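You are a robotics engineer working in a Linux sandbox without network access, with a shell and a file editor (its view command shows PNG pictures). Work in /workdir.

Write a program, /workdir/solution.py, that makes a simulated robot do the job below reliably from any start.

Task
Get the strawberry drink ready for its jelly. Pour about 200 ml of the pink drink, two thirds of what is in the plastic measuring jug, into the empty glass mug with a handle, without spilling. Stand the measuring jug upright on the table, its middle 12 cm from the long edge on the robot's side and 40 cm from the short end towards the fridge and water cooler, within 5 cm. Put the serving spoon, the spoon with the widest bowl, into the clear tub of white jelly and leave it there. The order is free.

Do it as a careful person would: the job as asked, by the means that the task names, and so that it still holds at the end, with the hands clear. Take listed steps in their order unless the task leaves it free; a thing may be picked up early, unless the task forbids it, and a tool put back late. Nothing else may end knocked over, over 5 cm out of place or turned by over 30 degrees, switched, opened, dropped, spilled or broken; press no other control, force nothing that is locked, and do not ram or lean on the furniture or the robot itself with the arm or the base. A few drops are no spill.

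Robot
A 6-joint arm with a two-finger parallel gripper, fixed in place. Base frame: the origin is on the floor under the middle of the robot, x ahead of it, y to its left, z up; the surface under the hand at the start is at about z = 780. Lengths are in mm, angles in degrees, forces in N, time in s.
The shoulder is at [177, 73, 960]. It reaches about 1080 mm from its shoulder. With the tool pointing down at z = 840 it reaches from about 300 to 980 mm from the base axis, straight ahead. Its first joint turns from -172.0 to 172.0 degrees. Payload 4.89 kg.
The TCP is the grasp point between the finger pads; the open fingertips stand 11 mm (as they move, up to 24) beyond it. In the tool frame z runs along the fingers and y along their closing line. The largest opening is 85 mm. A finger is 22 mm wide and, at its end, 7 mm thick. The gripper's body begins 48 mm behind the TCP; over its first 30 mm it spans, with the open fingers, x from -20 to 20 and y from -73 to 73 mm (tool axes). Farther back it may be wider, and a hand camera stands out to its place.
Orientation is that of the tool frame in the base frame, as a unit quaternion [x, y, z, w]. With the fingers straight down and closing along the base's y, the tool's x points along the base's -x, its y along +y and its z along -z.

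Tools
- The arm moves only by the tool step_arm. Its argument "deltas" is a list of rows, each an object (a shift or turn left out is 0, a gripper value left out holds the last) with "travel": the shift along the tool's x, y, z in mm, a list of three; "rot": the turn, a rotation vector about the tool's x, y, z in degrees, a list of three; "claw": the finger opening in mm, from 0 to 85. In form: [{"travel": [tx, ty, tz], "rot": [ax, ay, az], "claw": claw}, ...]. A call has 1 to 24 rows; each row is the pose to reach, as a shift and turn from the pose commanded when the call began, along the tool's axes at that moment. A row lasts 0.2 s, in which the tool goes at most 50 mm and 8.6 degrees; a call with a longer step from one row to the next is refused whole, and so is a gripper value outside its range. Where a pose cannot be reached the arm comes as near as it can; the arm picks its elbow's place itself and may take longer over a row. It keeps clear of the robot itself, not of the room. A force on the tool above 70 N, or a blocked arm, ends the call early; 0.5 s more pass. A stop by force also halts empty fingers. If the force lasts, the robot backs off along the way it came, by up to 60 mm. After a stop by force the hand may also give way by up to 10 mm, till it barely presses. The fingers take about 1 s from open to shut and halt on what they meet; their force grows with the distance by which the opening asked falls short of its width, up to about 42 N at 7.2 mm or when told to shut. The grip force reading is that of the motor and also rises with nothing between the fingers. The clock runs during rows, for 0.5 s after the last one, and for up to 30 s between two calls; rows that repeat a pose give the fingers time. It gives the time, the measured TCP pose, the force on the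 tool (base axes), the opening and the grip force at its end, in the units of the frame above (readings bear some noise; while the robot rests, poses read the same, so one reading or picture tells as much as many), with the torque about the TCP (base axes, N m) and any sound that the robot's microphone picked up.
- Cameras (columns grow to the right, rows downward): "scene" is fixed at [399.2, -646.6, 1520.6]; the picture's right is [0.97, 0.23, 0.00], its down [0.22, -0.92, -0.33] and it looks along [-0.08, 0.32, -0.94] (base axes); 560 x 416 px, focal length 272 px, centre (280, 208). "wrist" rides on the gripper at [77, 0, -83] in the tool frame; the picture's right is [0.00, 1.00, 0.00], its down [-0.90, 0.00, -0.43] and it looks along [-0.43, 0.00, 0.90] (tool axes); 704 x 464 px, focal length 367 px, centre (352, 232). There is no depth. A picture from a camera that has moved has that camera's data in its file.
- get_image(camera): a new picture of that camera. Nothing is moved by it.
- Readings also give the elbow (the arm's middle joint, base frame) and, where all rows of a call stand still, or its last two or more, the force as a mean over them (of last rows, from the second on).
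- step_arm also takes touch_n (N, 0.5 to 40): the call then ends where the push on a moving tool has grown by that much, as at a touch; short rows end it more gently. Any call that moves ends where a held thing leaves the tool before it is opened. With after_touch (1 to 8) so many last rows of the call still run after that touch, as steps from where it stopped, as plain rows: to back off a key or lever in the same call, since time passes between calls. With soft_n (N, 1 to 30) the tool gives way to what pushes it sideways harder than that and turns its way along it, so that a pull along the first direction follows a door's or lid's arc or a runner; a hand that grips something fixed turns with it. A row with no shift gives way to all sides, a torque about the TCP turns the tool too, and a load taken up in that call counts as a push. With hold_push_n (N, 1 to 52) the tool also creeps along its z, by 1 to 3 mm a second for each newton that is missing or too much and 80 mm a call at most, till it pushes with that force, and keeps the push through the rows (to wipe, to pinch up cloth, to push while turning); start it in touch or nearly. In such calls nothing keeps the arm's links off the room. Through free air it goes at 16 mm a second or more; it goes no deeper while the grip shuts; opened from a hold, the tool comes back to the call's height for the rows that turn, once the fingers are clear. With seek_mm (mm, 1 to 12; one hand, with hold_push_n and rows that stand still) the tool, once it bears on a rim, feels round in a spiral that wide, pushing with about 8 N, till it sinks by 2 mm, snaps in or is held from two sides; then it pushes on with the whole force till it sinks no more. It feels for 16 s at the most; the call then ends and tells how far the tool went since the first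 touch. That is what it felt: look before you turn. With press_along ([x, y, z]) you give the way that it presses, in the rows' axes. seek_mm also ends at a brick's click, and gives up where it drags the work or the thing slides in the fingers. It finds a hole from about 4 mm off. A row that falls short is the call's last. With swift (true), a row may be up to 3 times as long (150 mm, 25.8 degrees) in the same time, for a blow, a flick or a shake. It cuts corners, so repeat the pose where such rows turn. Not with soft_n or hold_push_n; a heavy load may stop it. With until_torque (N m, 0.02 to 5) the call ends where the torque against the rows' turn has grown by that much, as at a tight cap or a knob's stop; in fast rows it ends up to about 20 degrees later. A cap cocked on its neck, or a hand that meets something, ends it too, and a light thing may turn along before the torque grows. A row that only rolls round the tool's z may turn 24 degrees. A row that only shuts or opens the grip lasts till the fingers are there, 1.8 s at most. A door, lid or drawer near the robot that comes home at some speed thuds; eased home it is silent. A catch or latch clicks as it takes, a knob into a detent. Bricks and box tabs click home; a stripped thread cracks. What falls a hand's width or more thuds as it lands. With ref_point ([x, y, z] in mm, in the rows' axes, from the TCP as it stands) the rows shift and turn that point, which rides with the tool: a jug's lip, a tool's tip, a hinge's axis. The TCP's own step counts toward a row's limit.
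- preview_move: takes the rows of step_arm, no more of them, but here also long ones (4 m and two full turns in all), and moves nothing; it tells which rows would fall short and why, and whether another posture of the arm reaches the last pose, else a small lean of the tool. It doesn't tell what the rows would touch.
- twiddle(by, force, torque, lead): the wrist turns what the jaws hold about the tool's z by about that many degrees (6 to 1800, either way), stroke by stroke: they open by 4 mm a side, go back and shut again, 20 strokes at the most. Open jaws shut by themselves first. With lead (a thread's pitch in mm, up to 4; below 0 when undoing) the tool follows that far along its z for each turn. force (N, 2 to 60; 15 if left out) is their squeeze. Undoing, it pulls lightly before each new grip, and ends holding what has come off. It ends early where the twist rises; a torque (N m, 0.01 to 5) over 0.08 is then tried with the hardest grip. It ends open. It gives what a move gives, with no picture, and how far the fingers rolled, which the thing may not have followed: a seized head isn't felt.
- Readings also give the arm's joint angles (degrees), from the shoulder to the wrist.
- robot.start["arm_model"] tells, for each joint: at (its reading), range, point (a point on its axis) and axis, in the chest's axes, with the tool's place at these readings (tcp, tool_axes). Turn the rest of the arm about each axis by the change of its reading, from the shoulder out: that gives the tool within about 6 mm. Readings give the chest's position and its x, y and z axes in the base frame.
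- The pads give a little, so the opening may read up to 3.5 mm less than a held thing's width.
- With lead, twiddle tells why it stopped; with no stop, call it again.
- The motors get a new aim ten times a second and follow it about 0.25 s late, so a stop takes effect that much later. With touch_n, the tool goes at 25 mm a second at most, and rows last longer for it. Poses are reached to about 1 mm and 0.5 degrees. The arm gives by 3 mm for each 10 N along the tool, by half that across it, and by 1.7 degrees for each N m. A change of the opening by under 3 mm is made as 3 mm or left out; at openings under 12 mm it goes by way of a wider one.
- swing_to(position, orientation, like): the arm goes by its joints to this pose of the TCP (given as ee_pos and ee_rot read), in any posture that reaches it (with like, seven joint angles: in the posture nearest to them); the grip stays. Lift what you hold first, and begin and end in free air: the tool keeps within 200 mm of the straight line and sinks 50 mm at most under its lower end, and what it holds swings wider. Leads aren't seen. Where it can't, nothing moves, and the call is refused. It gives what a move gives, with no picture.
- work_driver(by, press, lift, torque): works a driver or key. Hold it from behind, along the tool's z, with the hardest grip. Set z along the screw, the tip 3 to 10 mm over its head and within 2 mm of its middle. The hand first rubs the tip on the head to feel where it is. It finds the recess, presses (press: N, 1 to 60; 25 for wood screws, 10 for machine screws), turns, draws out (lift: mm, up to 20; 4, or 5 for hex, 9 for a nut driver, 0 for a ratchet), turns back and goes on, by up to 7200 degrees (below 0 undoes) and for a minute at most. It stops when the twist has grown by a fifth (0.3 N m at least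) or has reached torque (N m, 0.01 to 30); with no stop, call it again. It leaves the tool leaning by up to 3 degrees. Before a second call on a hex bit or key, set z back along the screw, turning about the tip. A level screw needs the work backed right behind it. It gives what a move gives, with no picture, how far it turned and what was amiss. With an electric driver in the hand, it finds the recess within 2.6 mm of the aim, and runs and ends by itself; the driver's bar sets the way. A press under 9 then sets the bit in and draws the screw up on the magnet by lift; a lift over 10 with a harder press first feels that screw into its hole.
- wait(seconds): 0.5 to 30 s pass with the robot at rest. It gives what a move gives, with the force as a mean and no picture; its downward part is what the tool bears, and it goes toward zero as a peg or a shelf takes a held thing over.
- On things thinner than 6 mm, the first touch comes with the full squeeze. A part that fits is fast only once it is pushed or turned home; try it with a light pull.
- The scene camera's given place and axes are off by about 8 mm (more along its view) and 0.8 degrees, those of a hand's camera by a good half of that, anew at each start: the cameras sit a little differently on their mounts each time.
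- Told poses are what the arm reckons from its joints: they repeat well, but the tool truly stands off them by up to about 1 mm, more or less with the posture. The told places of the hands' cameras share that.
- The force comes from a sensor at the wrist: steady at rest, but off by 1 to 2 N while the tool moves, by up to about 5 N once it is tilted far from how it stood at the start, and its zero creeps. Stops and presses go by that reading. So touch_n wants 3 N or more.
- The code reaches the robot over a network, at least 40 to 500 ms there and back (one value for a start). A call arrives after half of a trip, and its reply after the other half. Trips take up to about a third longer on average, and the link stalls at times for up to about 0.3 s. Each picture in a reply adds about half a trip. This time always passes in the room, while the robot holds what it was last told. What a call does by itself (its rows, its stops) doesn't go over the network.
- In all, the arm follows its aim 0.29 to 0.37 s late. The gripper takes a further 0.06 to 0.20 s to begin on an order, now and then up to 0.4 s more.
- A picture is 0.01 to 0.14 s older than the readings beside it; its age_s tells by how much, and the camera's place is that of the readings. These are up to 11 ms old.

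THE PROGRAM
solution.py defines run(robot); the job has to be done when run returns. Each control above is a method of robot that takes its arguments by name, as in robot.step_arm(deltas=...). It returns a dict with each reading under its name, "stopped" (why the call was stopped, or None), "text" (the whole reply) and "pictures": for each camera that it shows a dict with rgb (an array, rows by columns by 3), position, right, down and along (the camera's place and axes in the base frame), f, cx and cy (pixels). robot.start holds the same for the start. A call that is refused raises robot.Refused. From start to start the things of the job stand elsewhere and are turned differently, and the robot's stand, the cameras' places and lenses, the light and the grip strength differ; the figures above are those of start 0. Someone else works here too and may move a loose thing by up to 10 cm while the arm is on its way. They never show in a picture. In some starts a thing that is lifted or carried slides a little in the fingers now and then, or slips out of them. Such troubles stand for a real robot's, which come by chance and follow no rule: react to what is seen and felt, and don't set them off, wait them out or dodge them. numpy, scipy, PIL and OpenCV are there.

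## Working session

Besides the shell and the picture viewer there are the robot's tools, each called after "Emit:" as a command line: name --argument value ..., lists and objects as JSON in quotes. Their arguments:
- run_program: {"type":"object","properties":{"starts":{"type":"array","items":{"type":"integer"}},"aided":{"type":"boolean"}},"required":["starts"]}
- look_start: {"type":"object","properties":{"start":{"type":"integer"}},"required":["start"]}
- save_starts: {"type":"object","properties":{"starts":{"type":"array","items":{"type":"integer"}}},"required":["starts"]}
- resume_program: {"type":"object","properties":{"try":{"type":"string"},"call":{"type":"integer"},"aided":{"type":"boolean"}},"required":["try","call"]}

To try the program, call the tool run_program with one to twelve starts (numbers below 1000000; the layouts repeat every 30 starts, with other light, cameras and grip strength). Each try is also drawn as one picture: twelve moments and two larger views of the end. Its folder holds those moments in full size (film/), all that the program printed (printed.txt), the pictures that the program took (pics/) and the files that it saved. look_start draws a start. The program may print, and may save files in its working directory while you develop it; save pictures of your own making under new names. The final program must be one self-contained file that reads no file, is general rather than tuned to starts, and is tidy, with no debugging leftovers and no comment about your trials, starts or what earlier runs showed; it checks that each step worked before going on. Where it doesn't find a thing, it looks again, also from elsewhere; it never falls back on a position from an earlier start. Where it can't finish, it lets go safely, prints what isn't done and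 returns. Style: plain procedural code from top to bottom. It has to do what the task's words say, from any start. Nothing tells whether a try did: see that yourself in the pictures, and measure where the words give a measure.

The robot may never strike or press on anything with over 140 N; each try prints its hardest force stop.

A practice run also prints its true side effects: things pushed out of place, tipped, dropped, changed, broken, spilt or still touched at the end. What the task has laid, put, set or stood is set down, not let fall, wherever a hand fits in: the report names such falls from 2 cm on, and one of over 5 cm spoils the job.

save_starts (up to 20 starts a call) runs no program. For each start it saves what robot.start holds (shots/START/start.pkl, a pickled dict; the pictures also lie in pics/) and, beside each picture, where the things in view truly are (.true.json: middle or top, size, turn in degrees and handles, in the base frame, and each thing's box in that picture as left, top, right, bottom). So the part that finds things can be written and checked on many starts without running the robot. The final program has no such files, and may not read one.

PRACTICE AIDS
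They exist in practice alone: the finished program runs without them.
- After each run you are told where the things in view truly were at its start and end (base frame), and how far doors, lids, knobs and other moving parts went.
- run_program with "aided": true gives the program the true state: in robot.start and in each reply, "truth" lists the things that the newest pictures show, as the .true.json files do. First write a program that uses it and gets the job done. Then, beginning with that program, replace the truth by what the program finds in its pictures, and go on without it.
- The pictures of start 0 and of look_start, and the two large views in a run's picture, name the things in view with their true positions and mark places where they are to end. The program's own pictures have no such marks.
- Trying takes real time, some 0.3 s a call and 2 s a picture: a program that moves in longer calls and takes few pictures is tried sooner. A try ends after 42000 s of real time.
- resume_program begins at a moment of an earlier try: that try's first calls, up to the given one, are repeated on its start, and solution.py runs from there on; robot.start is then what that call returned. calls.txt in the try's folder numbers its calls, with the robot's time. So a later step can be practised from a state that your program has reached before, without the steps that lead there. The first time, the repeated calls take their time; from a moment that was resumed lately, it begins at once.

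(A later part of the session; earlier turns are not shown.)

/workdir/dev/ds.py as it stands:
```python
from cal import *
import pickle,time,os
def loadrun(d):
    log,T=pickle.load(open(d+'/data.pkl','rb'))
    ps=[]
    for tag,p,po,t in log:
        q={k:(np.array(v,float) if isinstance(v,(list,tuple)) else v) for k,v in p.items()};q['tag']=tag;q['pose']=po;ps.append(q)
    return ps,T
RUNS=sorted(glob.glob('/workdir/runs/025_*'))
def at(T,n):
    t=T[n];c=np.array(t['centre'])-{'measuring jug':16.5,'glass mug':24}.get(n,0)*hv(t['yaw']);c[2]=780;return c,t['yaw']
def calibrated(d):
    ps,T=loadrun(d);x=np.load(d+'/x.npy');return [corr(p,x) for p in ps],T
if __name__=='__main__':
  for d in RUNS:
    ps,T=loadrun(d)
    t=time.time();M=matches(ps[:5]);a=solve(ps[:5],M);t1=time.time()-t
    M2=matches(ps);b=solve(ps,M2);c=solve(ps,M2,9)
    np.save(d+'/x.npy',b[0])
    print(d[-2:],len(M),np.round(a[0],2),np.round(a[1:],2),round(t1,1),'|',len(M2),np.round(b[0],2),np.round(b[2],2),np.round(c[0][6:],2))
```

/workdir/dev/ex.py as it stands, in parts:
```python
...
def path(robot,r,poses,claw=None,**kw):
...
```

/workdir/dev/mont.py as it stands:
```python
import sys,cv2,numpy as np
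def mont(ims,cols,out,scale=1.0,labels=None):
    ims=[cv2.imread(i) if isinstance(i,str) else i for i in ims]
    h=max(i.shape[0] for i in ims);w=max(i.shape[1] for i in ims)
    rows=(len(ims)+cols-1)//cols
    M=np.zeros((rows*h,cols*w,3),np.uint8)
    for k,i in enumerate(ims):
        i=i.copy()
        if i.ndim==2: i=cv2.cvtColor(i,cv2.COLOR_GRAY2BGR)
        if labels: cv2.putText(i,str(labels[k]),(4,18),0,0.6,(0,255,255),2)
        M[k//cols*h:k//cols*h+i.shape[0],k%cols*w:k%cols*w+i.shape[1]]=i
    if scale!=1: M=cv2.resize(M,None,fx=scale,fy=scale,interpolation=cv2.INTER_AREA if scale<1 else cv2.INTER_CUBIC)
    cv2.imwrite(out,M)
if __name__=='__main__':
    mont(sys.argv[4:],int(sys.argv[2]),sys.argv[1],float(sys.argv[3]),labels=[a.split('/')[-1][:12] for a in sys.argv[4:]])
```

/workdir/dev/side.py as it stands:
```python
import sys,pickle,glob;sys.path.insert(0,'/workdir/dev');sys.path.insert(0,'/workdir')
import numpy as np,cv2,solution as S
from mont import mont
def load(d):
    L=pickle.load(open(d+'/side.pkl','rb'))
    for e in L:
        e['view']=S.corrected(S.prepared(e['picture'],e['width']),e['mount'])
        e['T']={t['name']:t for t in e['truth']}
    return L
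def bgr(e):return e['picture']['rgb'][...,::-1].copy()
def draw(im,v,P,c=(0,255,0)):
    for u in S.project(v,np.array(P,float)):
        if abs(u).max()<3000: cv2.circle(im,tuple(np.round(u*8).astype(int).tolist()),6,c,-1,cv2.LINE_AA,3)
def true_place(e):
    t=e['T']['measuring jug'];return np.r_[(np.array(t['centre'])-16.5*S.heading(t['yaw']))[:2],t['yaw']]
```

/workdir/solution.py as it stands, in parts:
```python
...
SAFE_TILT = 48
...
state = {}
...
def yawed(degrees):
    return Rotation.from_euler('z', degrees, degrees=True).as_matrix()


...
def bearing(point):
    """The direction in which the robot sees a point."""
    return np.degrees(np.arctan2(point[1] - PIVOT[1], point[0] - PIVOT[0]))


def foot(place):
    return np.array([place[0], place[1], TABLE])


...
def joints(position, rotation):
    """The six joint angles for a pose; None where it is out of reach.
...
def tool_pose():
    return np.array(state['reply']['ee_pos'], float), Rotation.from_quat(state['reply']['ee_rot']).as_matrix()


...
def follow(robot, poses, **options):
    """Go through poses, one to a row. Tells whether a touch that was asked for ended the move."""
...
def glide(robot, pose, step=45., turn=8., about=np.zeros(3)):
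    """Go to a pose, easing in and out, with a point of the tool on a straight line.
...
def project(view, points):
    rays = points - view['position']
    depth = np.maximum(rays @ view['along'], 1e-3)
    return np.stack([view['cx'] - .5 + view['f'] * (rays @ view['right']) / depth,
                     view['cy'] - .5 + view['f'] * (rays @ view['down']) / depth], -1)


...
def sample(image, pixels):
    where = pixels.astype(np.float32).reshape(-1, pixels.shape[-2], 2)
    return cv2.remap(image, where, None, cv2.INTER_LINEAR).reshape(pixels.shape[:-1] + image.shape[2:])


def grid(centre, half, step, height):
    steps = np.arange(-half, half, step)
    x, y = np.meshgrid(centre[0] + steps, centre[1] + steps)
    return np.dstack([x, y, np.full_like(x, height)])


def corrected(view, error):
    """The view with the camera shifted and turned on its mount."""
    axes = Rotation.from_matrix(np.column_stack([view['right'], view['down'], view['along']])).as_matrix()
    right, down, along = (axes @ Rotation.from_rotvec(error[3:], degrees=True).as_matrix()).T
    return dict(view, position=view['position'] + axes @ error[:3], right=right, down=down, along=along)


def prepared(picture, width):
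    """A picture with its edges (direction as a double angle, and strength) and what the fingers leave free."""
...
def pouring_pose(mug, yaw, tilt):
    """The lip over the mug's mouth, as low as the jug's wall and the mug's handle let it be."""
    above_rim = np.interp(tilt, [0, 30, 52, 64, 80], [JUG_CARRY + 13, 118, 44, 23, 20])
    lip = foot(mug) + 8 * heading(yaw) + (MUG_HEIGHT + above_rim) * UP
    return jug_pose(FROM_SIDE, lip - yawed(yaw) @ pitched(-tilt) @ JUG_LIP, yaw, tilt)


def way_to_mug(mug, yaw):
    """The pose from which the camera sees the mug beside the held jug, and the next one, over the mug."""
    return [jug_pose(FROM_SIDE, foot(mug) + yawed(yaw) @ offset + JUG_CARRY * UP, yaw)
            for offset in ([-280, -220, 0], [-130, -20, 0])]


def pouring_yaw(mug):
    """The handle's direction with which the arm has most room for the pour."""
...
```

Emit:
run_program --starts '[0,2,8]'

```text
start 0: the program ran to its end; ended at 280 s after 130 calls; force stops 0; side effects: none; picture: runs/034_start0/film.png
truly, at the start (base frame, mm): measuring jug middle [700.0, -307.0, 852.0], turned -163.0 degrees; glass mug middle [525.0, -467.0, 846.0], turned 59.0 degrees; table front strip top [442.0, -513.0, 780.0], turned -135.0 degrees; serving spoon middle [170.0, -806.0, 791.0], turned 74.0 degrees; clear plastic tub middle [666.0, -644.0, 812.0], turned 43.0 degrees
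truly, at the end (base frame, mm): measuring jug middle [690.0, -261.0, 852.0], turned -150.0 degrees; glass mug middle [525.0, -467.0, 846.0], turned 59.0 degrees; table front strip top [442.0, -513.0, 780.0], turned -135.0 degrees; serving spoon middle [628.0, -653.0, 832.0], turned 43.0 degrees; clear plastic tub middle [666.0, -644.0, 812.0], turned 43.0 degrees; coconut jelly middle [666.0, -645.0, 790.0]; artificial flower bunch middle [496.0, -839.0, 877.0], turned -135.0 degrees
truly, parts that move: dial turns from 0 (shut) to 355 (open) degrees: 0 at the start, 0 to 0 on the way, 0 at the end
DEBUG goal [ 692.8 -254.3 -134.8] mount [-1.7, -2.6, -4.3, -0.2, -0.6, 0.2]
DEBUG survey mug 0.44 [ 517. -488.    2.]
DEBUG mug/2 t=34 0.56@516,-488,0 0.24
DEBUG survey tub 0.82 [ 668. -645.   43.]
DEBUG tub/2 t=42 0.82@668,-644,43 0.48
DEBUG leaning spoon/2 t=42 0.24@782,-661,38 0.24
DEBUG survey spoon 0.46 [ 172. -797.   76.]
DEBUG spoon/2 t=61 0.69@172,-806,74 0.30
DEBUG spoon/1 t=67 0.67@172,-806,74 0.18
DEBUG tub/1 t=85 0.15@636,-660,130 0.13
DEBUG tub/2 t=91 0.84@667,-644,43
DEBUG tub/1 t=97 0.14@636,-662,133 0.12
DEBUG tub/2 t=104 0.84@668,-644,43
DEBUG tub/1 t=109 0.14@635,-662,132 0.12
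DEBUG tub/2 t=116 0.84@668,-643,43
DEBUG tub/2 t=140 0.77@668,-644,43 0.42
DEBUG leaning spoon/2 t=140 0.72@694,-593,43 0.32
DEBUG survey jug 0.68 [ 717. -302.  197.]
DEBUG jug/2 t=150 0.74@717,-301,-163 0.17
DEBUG jug/1 t=156 0.78@718,-301,-163 0.20
DEBUG jug/2 t=183 0.76@703,-249,-151 0.18
DEBUG mug/2 t=189 0.54@516,-488,1 0.28
DEBUG jug/1 t=198 0.63@703,-250,-150 0.16
DEBUG gauge 39.95 299.387050190018
DEBUG jug/1 t=202 0.48@700,-250,-157
DEBUG jug/1 t=204 0.53@701,-252,-148
DEBUG mug/1 t=216 0.75@514,-487,4
DEBUG pour to 72.65504397268435 32 10.7 42.2
DEBUG jug/1 t=263 0.61@705,-253,-151 0.16
DEBUG gauge 16.7 108.2127533462174
DEBUG jug/2 t=277 0.75@704,-252,-151 0.17
DEBUG pink 0.7779958248138428 0.16550874710083008

start 2: the program ran to its end; ended at 974 s after 383 calls; force stops 0; side effects: serving spoon was let fall 2 cm into its place; picture: runs/034_start2/film.png
truly, at the start (base frame, mm): measuring jug middle [719.0, -114.0, 852.0], turned 51.0 degrees; glass mug middle [410.0, -359.0, 846.0], turned 44.0 degrees; table front strip top [442.0, -442.0, 780.0], turned -135.0 degrees; serving spoon middle [440.0, -608.0, 791.0], turned 55.0 degrees; clear plastic tub middle [715.0, -612.0, 812.0], turned 38.0 degrees
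truly, at the end (base frame, mm): measuring jug middle [693.0, -171.0, 852.0], turned -160.0 degrees; glass mug middle [410.0, -359.0, 846.0], turned 44.0 degrees; table front strip top [442.0, -442.0, 780.0], turned -135.0 degrees; serving spoon middle [672.0, -624.0, 834.0], turned 33.0 degrees; clear plastic tub middle [715.0, -612.0, 812.0], turned 38.0 degrees
truly, parts that move: golden syrup bottle flip lid turns from 0 (shut) to 150 (open) degrees: -0 at the start, -0 to -0 on the way, -0 at the end
 0.40
DEBUG survey spoon 0.41 [ 662. -570.   27.]
DEBUG spoon/2 t=433 0.41@695,-606,55 0.38
DEBUG survey spoon 0.37 [ 834. -754.  209.]
DEBUG spoon/2 t=444 0.45@903,-732,36 0.38
put_spoon_in_tub: the spoon was not found
Not done: the serving spoon was not seen in the tub.
DEBUG survey jug 0.69 [ 712. -127.   51.]
DEBUG jug/2 t=462 0.66@711,-127,51
DEBUG jug/1 t=469 0.76@711,-128,51 0.23
DEBUG jug/2 t=509 0.77@707,-178,-149 0.16
DEBUG mug/2 t=518 0.53@396,-376,1 0.21
DEBUG jug/1 t=529 0.59@706,-178,-150 0.17
DEBUG gauge 40.2 301.4948835636711
DEBUG jug/1 t=535 0.53@706,-182,-148
DEBUG jug/1 t=538 0.51@705,-181,-148
DEBUG mug/1 t=553 0.75@394,-378,6
DEBUG pour to 72.55745909427448 32 10.4 20.4
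serve_drink: row 1 steps farther than a row can; nothing moved
DEBUG jug/2 t=600 0.75@708,-175,-154 0.16
DEBUG mug/2 t=609 0.54@396,-376,0 0.21
DEBUG jug/1 t=620 0.59@707,-175,-155 0.23
DEBUG gauge 40.2 301.4948835636711
DEBUG jug/1 t=626 0.58@713,-179,-150
DEBUG jug/1 t=629 0.53@710,-178,-150
DEBUG mug/1 t=644 0.75@394,-379,7
DEBUG pour to 72.55745909427448 32 11.2 20.2
serve_drink: row 1 steps farther than a row can; nothing moved
DEBUG jug/2 t=692 0.75@707,-177,-154 0.16
DEBUG mug/2 t=702 0.53@396,-376,1 0.20
DEBUG jug/1 t=713 0.58@707,-177,-155 0.24
DEBUG gauge 39.95 299.387050190018
DEBUG jug/1 t=719 0.54@712,-180,-150
DEBUG jug/1 t=721 0.54@711,-179,-154
DEBUG mug/1 t=737 0.77@395,-378,2
DEBUG pour to 72.55745909427448 32 10.1 20.7
serve_drink: row 1 steps farther than a row can; nothing moved
DEBUG jug/2 t=784 0.75@707,-173,-153 0.15
DEBUG mug/2 t=793 0.54@396,-376,3 0.20
DEBUG jug/1 t=804 0.59@706,-173,-154 0.21
DEBUG gauge 40.2 301.4948835636711
DEBUG jug/1 t=810 0.56@711,-177,-146
DEBUG jug/1 t=813 0.53@709,-176,-147
DEBUG mug/1 t=828 0.74@395,-378,3
DEBUG pour to 72.55745909427448 32 10.4 20.8
serve_drink: row 1 steps farther than a row can; nothing moved
DEBUG jug/2 t=875 0.74@708,-170,-160 0.14
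DEBUG mug/2 t=884 0.54@396,-376,4 0.21
DEBUG jug/1 t=895 0.58@708,-169,-161 0.18
DEBUG gauge 40.2 301.4948835636711
DEBUG jug/1 t=901 0.52@712,-175,-157
DEBUG jug/1 t=904 0.51@710,-173,-160
DEBUG mug/1 t=919 0.73@395,-378,7
DEBUG pour to 72.55745909427448 32 10.1 20.4
serve_drink: row 1 steps farther than a row can; nothing moved
Not done: the jug still holds more than it should.
DEBUG jug/2 t=966 0.75@709,-166,-160 0.16
DEBUG pink 0.07091355323791504 0.09728431701660156
DEBUG pink 0.06816458702087402 0.09551334381103516
Not done: the drink was not seen in the mug.

start 8: the program ran to its end; ended at 319 s after 136 calls; force stops 0; side effects: none; picture: runs/034_start8/film.png
truly, at the start (base frame, mm): measuring jug middle [651.0, -293.0, 852.0], turned 27.0 degrees; glass mug middle [502.0, -394.0, 846.0], turned -61.0 degrees; table front strip top [442.0, -442.0, 780.0], turned -135.0 degrees; serving spoon middle [112.0, -679.0, 791.0], turned -119.0 degrees; clear plastic tub middle [814.0, -632.0, 812.0], turned 45.0 degrees
truly, at the end (base frame, mm): measuring jug middle [686.0, -177.0, 852.0], turned -153.0 degrees; glass mug middle [502.0, -394.0, 846.0], turned -61.0 degrees; table front strip top [442.0, -442.0, 780.0], turned -135.0 degrees; serving spoon middle [847.0, -579.0, 833.0], turned -130.0 degrees; clear plastic tub middle [814.0, -632.0, 812.0], turned 45.0 degrees
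truly, parts that move: golden syrup bottle flip lid turns from 0 (shut) to 150 (open) degrees: -0 at the start, -0 to -0 on the way, -0 at the end
DEBUG goal [ 694.2 -184.6 -134.8] mount [0.3, 6.3, -7.7, 0.2, 0.2, -0.5]
DEBUG survey mug 0.43 [ 495. -373.    1.]
DEBUG mug/2 t=39 0.47@495,-374,-2 0.27
DEBUG survey tub 0.78 [ 816. -633.   45.]
DEBUG tub/2 t=48 0.83@815,-632,45 0.47
DEBUG leaning spoon/2 t=48 0.36@920,-661,40 0.33
DEBUG survey spoon 0.66 [ 113. -680.  241.]
DEBUG spoon/2 t=69 0.67@113,-679,-118 0.39
DEBUG spoon/1 t=77 0.71@103,-699,-119 0.23
DEBUG spoon/1 t=83 0.67@103,-698,-119 0.27
DEBUG tub/1 t=103 0.41@814,-634,45 0.34
DEBUG tub/2 t=113 0.79@815,-632,45
DEBUG tub/1 t=116 0.44@815,-633,45 0.35
DEBUG tub/2 t=123 0.78@815,-632,45
DEBUG tub/1 t=127 0.42@814,-634,45 0.35
DEBUG tub/2 t=135 0.79@815,-632,45
DEBUG tub/2 t=158 0.79@815,-632,45 0.45
DEBUG leaning spoon/2 t=158 0.76@791,-645,-131 0.36
DEBUG survey jug 0.71 [ 639. -300.   27.]
DEBUG jug/2 t=169 0.62@639,-300,27 0.16
DEBUG jug/1 t=175 0.72@640,-301,27 0.29
DEBUG jug/2 t=213 0.73@704,-182,-149 0.14
DEBUG mug/2 t=220 0.46@495,-373,-1 0.11
DEBUG jug/1 t=230 0.56@703,-182,-148 0.20
DEBUG gauge 39.7 297.28033671174376
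DEBUG jug/1 t=234 0.45@698,-182,-148
DEBUG jug/1 t=236 0.44@705,-181,-148
DEBUG mug/1 t=250 0.72@490,-370,4
DEBUG pour to 72.75257700408594 32 10.7 33.5
DEBUG jug/1 t=300 0.54@700,-169,-153 0.17
DEBUG gauge 12.7 76.2812046362163
DEBUG jug/2 t=314 0.71@702,-169,-153 0.18
DEBUG pink 0.7282834053039551 0.0407099723815918
```

```bash
cd /workdir; head -40 runs/034_start2/printed.txt | cut -c1-160; grep -n -i -E "refus|stopped" runs/034_start2/calls.txt | head -12 | cut -c1-250; sed -n 36,66p runs/034_start2/calls.txt | cut -c1-160; ls runs/034_start0/pics | grep png | tr '\n' ' '; echo; ls runs/034_start2/pics | grep png | head -40| tr '\n' ' '; echo; ls runs/034_start8/pics | grep png | tr '\n' ' '
```

```text
DEBUG goal [ 695.4 -183.9 -134.9] mount [-0.2, 2.4, 6.7, -0.2, 0.3, 0.0]
DEBUG survey mug 0.54 [ 393. -379.    1.]
DEBUG mug/2 t=44 0.52@395,-378,2 0.20
DEBUG survey tub 0.82 [ 717. -614.   39.]
DEBUG tub/2 t=55 0.84@716,-613,39 0.49
DEBUG leaning spoon/2 t=55 0.30@818,-656,39 0.28
DEBUG survey spoon 0.67 [ 442. -608.   55.]
DEBUG spoon/2 t=75 0.76@442,-609,55 0.35
DEBUG spoon/1 t=84 0.62@442,-608,55 0.22
put_spoon_in_tub: the hand met something before its grasp
DEBUG tub/2 t=109 0.84@715,-612,38 0.49
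DEBUG leaning spoon/2 t=109 0.30@818,-656,39 0.27
DEBUG spoon/2 t=119 0.59@440,-661,51 0.36
DEBUG spoon/2 t=127 0.63@438,-660,55 0.33
DEBUG spoon/1 t=136 0.57@438,-660,55 0.29
put_spoon_in_tub: stopped in row 5: the held thing left the tool; the commanded pose is now the measured one
DEBUG tub/2 t=167 0.85@715,-612,38 0.50
DEBUG leaning spoon/2 t=167 0.30@818,-656,39 0.28
DEBUG spoon/2 t=177 0.59@423,-670,57 0.32
DEBUG spoon/1 t=183 0.59@426,-671,55 0.37
DEBUG tub/1 t=202 0.30@711,-663,128 0.24
DEBUG tub/2 t=211 0.84@717,-613,38
DEBUG tub/1 t=218 0.28@711,-664,128 0.24
DEBUG tub/2 t=227 0.84@717,-613,38 0.40
DEBUG tub/1 t=234 0.29@710,-664,128 0.24
DEBUG tub/2 t=243 0.84@717,-613,38 0.40
put_spoon_in_tub: the fingers do not hold the spoon
DEBUG tub/2 t=270 0.82@717,-613,39 0.47
DEBUG leaning spoon/2 t=270 0.33@742,-533,47 0.29
DEBUG spoon/2 t=279 0.36@677,-633,44 0.35
DEBUG survey spoon 0.43 [ 813. -695.  206.]
DEBUG spoon/2 t=338 0.41@902,-732,36 0.36
DEBUG survey spoon 0.43 [ 792. -796.   59.]
DEBUG spoon/2 t=350 0.40@790,-800,-151 0.38
DEBUG survey spoon 0.41 [ 678. -567.   23.]
DEBUG spoon/2 t=360 0.39@695,-605,55 0.34
DEBUG survey spoon 0.43 [ 797. -790.   59.]
DEBUG spoon/2 t=423 0.40@779,-810,-150 0.40
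DEBUG survey spoon 0.41 [ 662. -570.   27.]
DEBUG spoon/2 t=433 0.41@695,-606,55 0.38
36 104.0 s step_arm
37 104.4 s get_image
38 108.6 s step_arm
39 109.1 s get_image
40 114.2 s step_arm
41 114.7 s get_image
42 118.9 s step_arm
43 119.3 s get_image
44 122.3 s step_arm
45 122.9 s get_image
46 127.1 s step_arm
47 127.5 s get_image
48 133.8 s step_arm
49 136.2 s step_arm
50 136.7 s get_image
51 139.8 s step_arm
52 145.1 s step_arm
53 147.3 s step_arm
54 149.5 s step_arm
55 151.3 s step_arm
56 153.0 s step_arm
57 155.5 s step_arm
58 156.8 s step_arm
59 158.9 s step_arm
60 162.1 s step_arm
61 162.6 s get_image
62 166.7 s step_arm
63 167.2 s get_image
64 172.4 s step_arm
65 172.9 s get_image
66 177.0 s step_arm
000_scene.png 000_wrist.png 002_wrist.png 005_wrist.png 007_wrist.png 010_wrist.png 012_wrist.png 015_wrist.png 017_wrist.png 020_wrist.png 022_wrist.png 025_wrist.png 027_wrist.png 030_wrist.png 032_wrist.png 036_wrist.png 045_wrist.png 048_wrist.png 050_wrist.png 053_wrist.png 055_wrist.png 058_wrist.png 061_wrist.png 063_wrist.png 066_wrist.png 077_wrist.png 080_wrist.png 082_wrist.png 085_wrist.png 088_wrist.png 103_wrist.png 106_wrist.png 108_wrist.png 110_wrist.png 115_wrist.png 118_wrist.png 120_wrist.png 127_wrist.png 148_wrist.png 153_wrist.png 156_wrist.png 158_wrist.png 
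000_scene.png 000_wrist.png 003_wrist.png 005_wrist.png 008_wrist.png 011_wrist.png 013_wrist.png 016_wrist.png 018_wrist.png 021_wrist.png 023_wrist.png 027_wrist.png 029_wrist.png 033_wrist.png 035_wrist.png 040_wrist.png 051_wrist.png 054_wrist.png 056_wrist.png 059_wrist.png 062_wrist.png 064_wrist.png 068_wrist.png 082_wrist.png 084_wrist.png 087_wrist.png 089_wrist.png 093_wrist.png 101_wrist.png 104_wrist.png 106_wrist.png 109_wrist.png 111_wrist.png 113_wrist.png 116_wrist.png 118_wrist.png 120_wrist.png 130_wrist.png 132_wrist.png 134_wrist.png 
000_scene.png 000_wrist.png 002_wrist.png 005_wrist.png 008_wrist.png 010_wrist.png 013_wrist.png 015_wrist.png 018_wrist.png 021_wrist.png 023_wrist.png 026_wrist.png 028_wrist.png 031_wrist.png 033_wrist.png 037_wrist.png 042_wrist.png 053_wrist.png 055_wrist.png 058_wrist.png 060_wrist.png 063_wrist.png 065_wrist.png 068_wrist.png 070_wrist.png 073_wrist.png 084_wrist.png 087_wrist.png 089_wrist.png 092_wrist.png 095_wrist.png 113_wrist.png 115_wrist.png 118_wrist.png 120_wrist.png 125_wrist.png 128_wrist.png 130_wrist.png 137_wrist.png 157_wrist.png 163_wrist.png 165_wrist.png 167_wrist.png 
```

View /workdir/runs/034_start2/film.png

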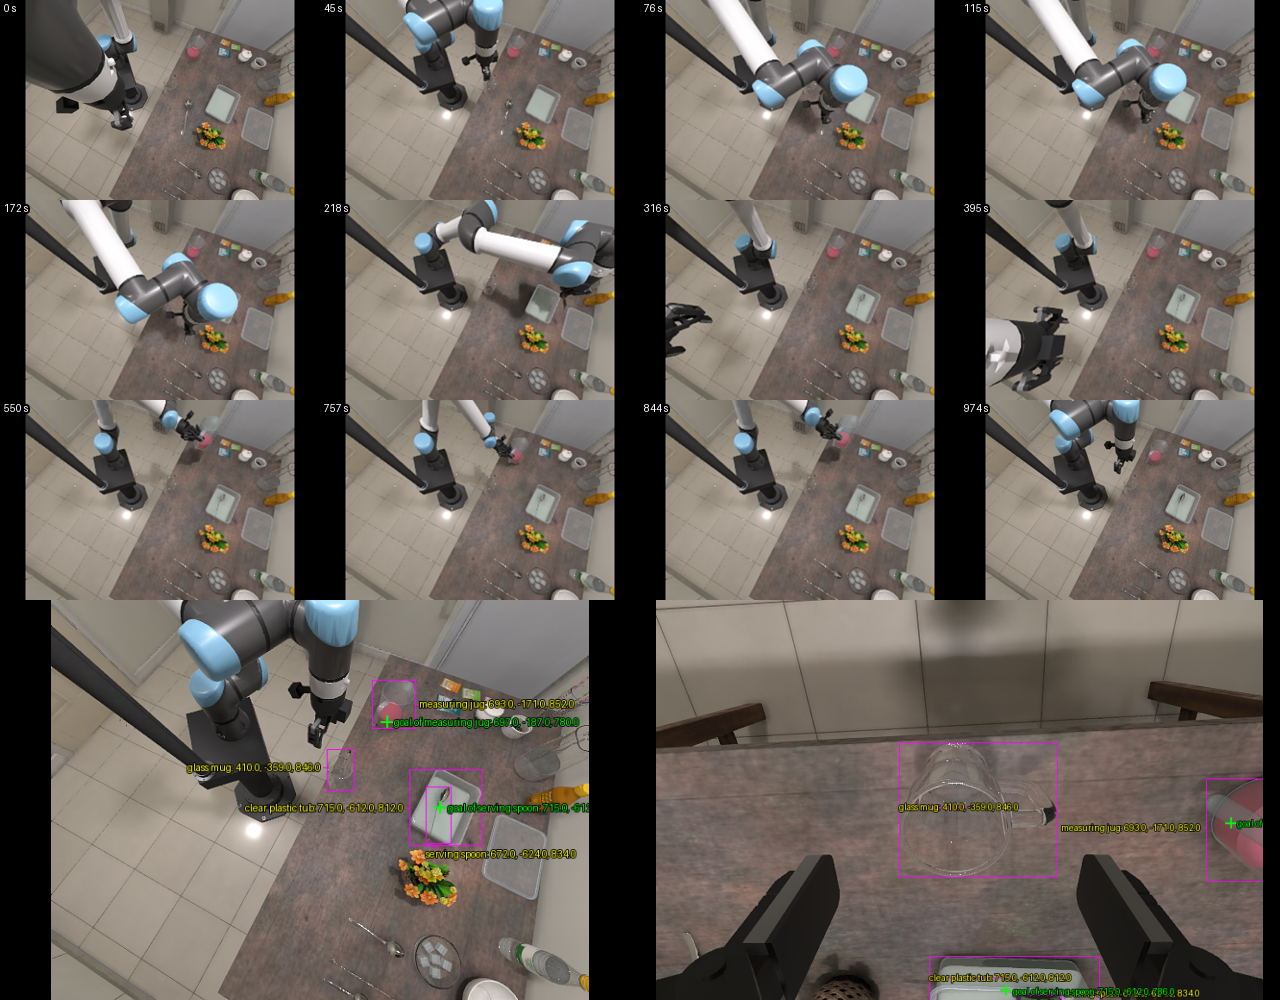

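```bash
cd /workdir && python3 dev/mont.py view/a.png 3 .62 runs/034_start0/pics/045_wrist.png runs/034_start8/pics/053_wrist.png runs/034_start2/pics/{040,051,068,093,101,111,130}_wrist.png runs/034_start2/pics/{132,134}_wrist.png runs/034_start8/pics/157_wrist.png
```

```text
(no output)
```

View /workdir/view/a.png

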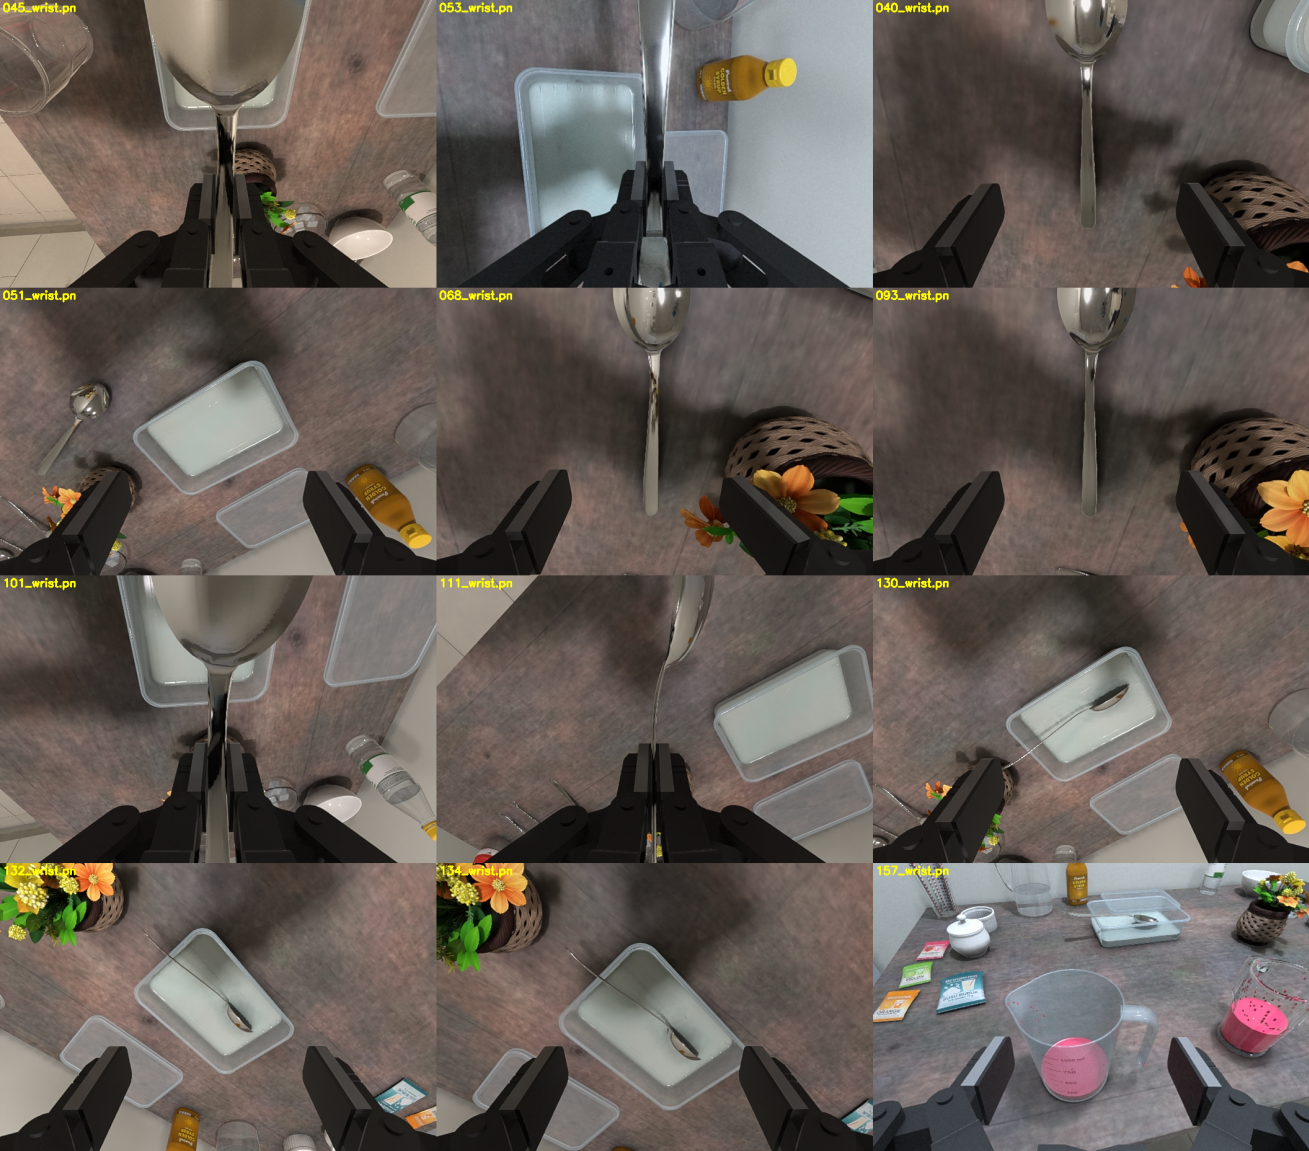

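```bash
cd /workdir && awk '$2>545 && $2<600' runs/034_start2/calls.txt; cat > /tmp/r.py <<'E'
import sys;sys.path.insert(0,'/workdir')
import numpy as np, solution as S
mug=np.array([396,-376,0.])
yaw=S.pouring_yaw(mug);print(yaw,yaw-S.bearing(mug))
for p in S.way_to_mug(mug,yaw)+[S.pouring_pose(mug,yaw,t) for t in (0,20,48,60,72)]:
    print(p[0].round(),(p[0]-242*p[1][:,2]).round(),S.joints(*p).round())
E
python3 /tmp/r.py
```

```text
209 545.8 s step_arm
210 550.0 s step_arm
211 553.3 s step_arm
212 553.9 s get_image
213 557.8 s step_arm
214 560.9 s step_arm
215 562.2 s step_arm
216 564.2 s step_arm
217 569.4 s step_arm
218 573.3 s step_arm
219 576.7 s step_arm
220 578.5 s step_arm
221 581.0 s step_arm
222 583.5 s step_arm
223 585.6 s step_arm
224 588.1 s step_arm
225 592.5 s swing_to
226 595.1 s step_arm
227 595.6 s get_image
228 599.8 s step_arm
-148.21548399174821 -100.0
[ 434.  -93. 1069.] [ 307.  112. 1069.] [  -5.  -13.  135.   31. -143.   -0.]
[ 412. -342. 1069.] [ 285. -137. 1069.] [-62. -15. 136.  31. -86.   0.]
[ 246. -469. 1069.] [ 119. -263. 1069.] [-107.  -14.  135.   31.  -41.    0.]
[ 244. -470. 1079.] [ 117. -264. 1079.] [-108.  -15.  134.   29.  -41.  -20.]
[ 271. -454. 1071.] [ 143. -248. 1071.] [-102.  -15.  136.   31.  -46.  -48.]
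[ 291. -441. 1070.] [ 164. -235. 1070.] [-98. -16. 137.  30. -51. -60.]
[ 316. -426. 1083.] [ 188. -220. 1083.] [-91. -18. 136.  28. -57. -72.]
```

```bash
cd /workdir && cp solution.py dev/solution_v4.py && cat >> solution.py <<'E'


def run(robot):
    state.update(reply=robot.start, mount=np.zeros(6), held=None, shortfall=0.)
    print(robot.start['text'][:400])
    mug = np.array([396, -376, 0.])
    for turn in (100, 105, 110, 115, 120, 125):
        yaw = bearing(mug) - turn
        position, rotation = tool_pose()
        poses = [way_to_mug(mug, yaw)[1]] + [pouring_pose(mug, yaw, t) for t in (0, 10, 20, 35, 48, 60, 75)]
        rows = [{'travel': (rotation.T @ (p - position)).tolist(),
                 'rot': Rotation.from_matrix(rotation.T @ r).as_rotvec(degrees=True).tolist()} for p, r in poses]
        print(turn, robot.preview_move(deltas=rows)['text'][:600])
    yaw = pouring_yaw(mug)
    glide(robot, pouring_pose(mug, yaw, 0), 30)
    print(state['reply']['text'][:700])
    follow(robot, [pouring_pose(mug, yaw, tilt) for tilt in SAFE_TILT * np.sin(np.linspace(0, np.pi / 2, 19)[1:]) ** 2])
    print(state['reply']['text'][:700])
E
```

```text
(no output)
```

Emit:
resume_program --try "034_start2" --call 213

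```text
start 2: the program ran to its end; ended at 566 s after 8 calls; force stops 0; side effects: measuring jug is still touched; serving spoon was let fall 2 cm into its place; picture: runs/035_start2/film.png
truly, at the start (base frame, mm): measuring jug middle [719.0, -114.0, 852.0], turned 51.0 degrees; glass mug middle [410.0, -359.0, 846.0], turned 44.0 degrees; table front strip top [442.0, -442.0, 780.0], turned -135.0 degrees; serving spoon middle [440.0, -608.0, 791.0], turned 55.0 degrees; clear plastic tub middle [715.0, -612.0, 812.0], turned 38.0 degrees
truly, at the end (base frame, mm): measuring jug middle [312.0, -419.0, 1032.0], turned -145.0 degrees; glass mug middle [410.0, -359.0, 846.0], turned 44.0 degrees; table front strip top [442.0, -442.0, 780.0], turned -135.0 degrees; serving spoon middle [672.0, -624.0, 834.0], turned 33.0 degrees; clear plastic tub middle [715.0, -612.0, 812.0], turned 38.0 degrees
truly, parts that move: golden syrup bottle flip lid turns from 0 (shut) to 150 (open) degrees: -0 at the start, -0 to -0 on the way, -0 at the end
time: 557.8
ee_pos: [413.1, -343.1, 1068.6]
ee_rot: [0.619, -0.342, 0.619, 0.342]
wrist_force: [1.9, 0.3, -5.8]
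torque: [-0.34, 0.24, -0.42]
gripper_width: 10.1
grip_force: 20.5
joint angles: [-62.2, -14.9, 0.0, 135.9, 31.0, -85.7, 0.1]
elbow: [14.8, 100.0, 1371.1]
joints allow a turn about the tool's z of: [170.0, -170.0]
chest position: [0.0, -0.1, 960.0]
chest axes: [[1.0, 0.0, -0.0001], [0.0, 
100 would fall short: row 3, 4 (row 3: the arm would meet the robot's body; short by 8.0 mm and 10.0 degrees; another posture of the arm reaches the last pose)
105 every row is in reach
110 every row is in reach
115 every row is in reach
120 every row is in reach
125 every row is in reach
time: 563.9
ee_pos: [247.4, -466.5, 1069.8]
ee_rot: [0.618, -0.344, 0.618, 0.344]
wrist_force: [1.6, 0.2, -5.4]
torque: [-0.26, 0.26, -0.36]
gripper_width: 10.4
grip_force: 20.6
joint angles: [-107.1, -14.3, 0.0, 135.3, 31.2, -41.2, 0.1]
elbow: [97.0, 98.1, 1372.0]
joints allow a turn about the tool's z of: [170.0, -170.0]
chest position: [-0.1, -0.1, 960.0]
chest axes: [[1.0, 0.0, 0.0], [0.0, 1.0, 0.0001], [0.0, -0.0001, 1.0]]
time: 565.5
ee_pos: [247.7, -466.2, 1069.6]
ee_rot: [0.618, -0.344, 0.618, 0.344]
wrist_force: [2.0, 0.4, -5.4]
torque: [-0.27, 0.25, -0.42]
gripper_width: 10.4
grip_force: 20.9
joint angles: [-107.0, -14.3, 0.0, 135.3, 31.1, -41.3, 0.1]
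elbow: [97.0, 98.1, 1372.0]
out of reach, approached as far as the arm can: row 2 (row 2: the arm would meet the robot's body; short by 3.0 mm and 1.0 degrees)
joints allow a turn about the tool's z of: [170.0, -170.0]
chest position: [-0.1, -0.1, 960.0]
chest axes: [[1.0, 0.0, 0.0], [0.0, 1.0, 0.0001], [0.0, -0.0001, 1.0]]
```

```bash
cd /workdir && cp dev/solution_v4.py solution.py
```

```text
(no output)
```

```bash
cd /workdir && awk '$2>245 && $2<302' runs/034_start8/calls.txt; cat runs/033_start2/solution.py | tail -15
```

```text
108 247.8 s step_arm
109 250.5 s step_arm
110 250.7 s get_image
111 254.2 s step_arm
112 257.0 s step_arm
113 261.5 s step_arm
114 267.2 s step_arm
115 269.7 s step_arm
116 272.8 s step_arm
117 277.7 s step_arm
118 280.6 s step_arm
119 283.0 s step_arm
120 286.6 s step_arm
121 289.9 s step_arm
122 291.4 s step_arm
123 293.7 s step_arm
124 295.9 s step_arm
125 297.8 s step_arm
126 299.5 s step_arm
127 299.8 s get_image
128 301.4 s step_arm
import sys
sys.path.insert(0,'/workdir/dev')
from ex import *
def run(robot):
    r=robot.start;p,R=pose(r)
    p=p+UP*60+R[:,2]*120
    r=line(robot,r,p,R,v=25)
    for a in (60,100,140):
        r=line(robot,r,p,R@RZ(-a),w=3)
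    robot.wait(seconds=6)
    print(r['joint angles'],np.degrees(np.arccos(pose(r)[1][2,0])))
```

```bash
cd /workdir && cp runs/033_start2/solution.py dev/exp_dump.py && cp dev/exp_dump.py solution.py
```

```text
(no output)
```

Emit:
resume_program --try "034_start8" --call 118

```text
start 8: the program ran to its end; ended at 302 s after 5 calls; force stops 0; side effects: measuring jug tipped; spilled 92 ml or g; measuring jug is still touched; something was spilt; picture: runs/036_start8/film.png
truly, at the start (base frame, mm): measuring jug middle [651.0, -293.0, 852.0], turned 27.0 degrees; glass mug middle [502.0, -394.0, 846.0], turned -61.0 degrees; table front strip top [442.0, -442.0, 780.0], turned -135.0 degrees; serving spoon middle [112.0, -679.0, 791.0], turned -119.0 degrees; clear plastic tub middle [814.0, -632.0, 812.0], turned 45.0 degrees
truly, at the end (base frame, mm): measuring jug middle [524.0, -490.0, 1104.0], turned 41.0 degrees; glass mug middle [502.0, -394.0, 846.0], turned -61.0 degrees; table front strip top [442.0, -442.0, 780.0], turned -135.0 degrees; serving spoon middle [847.0, -579.0, 833.0], turned -130.0 degrees; clear plastic tub middle [814.0, -632.0, 812.0], turned 45.0 degrees; artificial flower bunch middle [496.0, -768.0, 877.0], turned -135.0 degrees
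[-51.0, 8.1, 0.0, 104.6, 22.5, -90.0, -139.9] 139.9288581212939
```

```bash
cd /workdir && cp dev/solution_v4.py solution.py && cat > /tmp/j.py <<'E'
import sys,json;sys.path.insert(0,'/workdir/dev')
from side import *
from PIL import Image
def view(d,n,mount):
    p=json.load(open(f'runs/{d}/pics/{n:03d}_wrist.json'));p['rgb']=np.array(Image.open(f'runs/{d}/pics/{n:03d}_wrist.png').convert('RGB'))
    return S.corrected(S.prepared(p,85),np.array(mount))
def area(v,tub):
    plane=S.grid([0,0],96,1.5,20)[24:-24]@S.yawed(tub[2]).T+S.foot(tub)
    px=S.project(v,plane)
    flat=np.exp(S.sample(v['light'],px)).mean(2).clip(0,255).astype(np.uint8)
    r=np.abs(np.log(flat/cv2.medianBlur(flat,31)))*(S.sample(v['free'],px)>.99)
    return flat,[(int((r>t).sum()*2.25)) for t in (.15,.25,.35)],r
m0=[-1.7,-2.6,-4.3,-.2,-.6,.2];m2=[-.2,2.4,6.7,-.2,.3,0];m8=[.3,6.3,-7.7,.2,.2,-.5]
ims=[]
for d,m,tub,ns in (('034_start0',m0,[668,-644,43],(25,27,77,80)),('034_start2',m2,[716,-613,39],(27,29,51,54,130,132)),('034_start8',m8,[815,-632,45],(26,28,84,87))):
    for n in ns:
        f,a,r=area(view(d,n,m),np.array(tub,float));print(d,n,a);ims.append(np.hstack([f,(r>.25).astype(np.uint8)*255]))
ims+= [ims[0]*0]*(-len(ims)%4)
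cv2.imwrite('view/a.png',np.vstack([np.hstack(ims[i:i+4]) for i in range(0,len(ims),4)]))
from ds import *
for d in RUNS:
    ps,T=loadrun(d);x=np.load(d+'/x.npy');c,y=at(T,'clear plastic tub')
    print(d[-2:],[area(S.corrected(S.prepared(p,85),x),np.r_[c[:2],y])[1] for p in ps if p['tag']=='tub'])
E
python3 /tmp/j.py
```

```text
034_start0 25 [0, 0, 0]
034_start0 27 [0, 0, 0]
034_start0 77 [3937, 2688, 1665]
034_start0 80 [3498, 2034, 942]
034_start2 27 [0, 0, 0]
034_start2 29 [0, 0, 0]
034_start2 51 [0, 0, 0]
034_start2 54 [0, 0, 0]
034_start2 130 [2058, 1437, 1111]
034_start2 132 [1703, 1271, 936]
034_start8 26 [0, 0, 0]
034_start8 28 [0, 0, 0]
034_start8 84 [3876, 2693, 1775]
034_start8 87 [4212, 2936, 1716]
30 [[0, 0, 0]]
31 [[0, 0, 0]]
32 [[49, 0, 0]]
33 [[213, 0, 0]]
35 [[0, 0, 0]]
37 [[2, 0, 0]]
38 [[54, 0, 0]]
40 [[0, 0, 0]]
42 [[0, 0, 0]]
45 [[0, 0, 0]]
47 [[123, 0, 0]]
49 [[6, 0, 0]]
```

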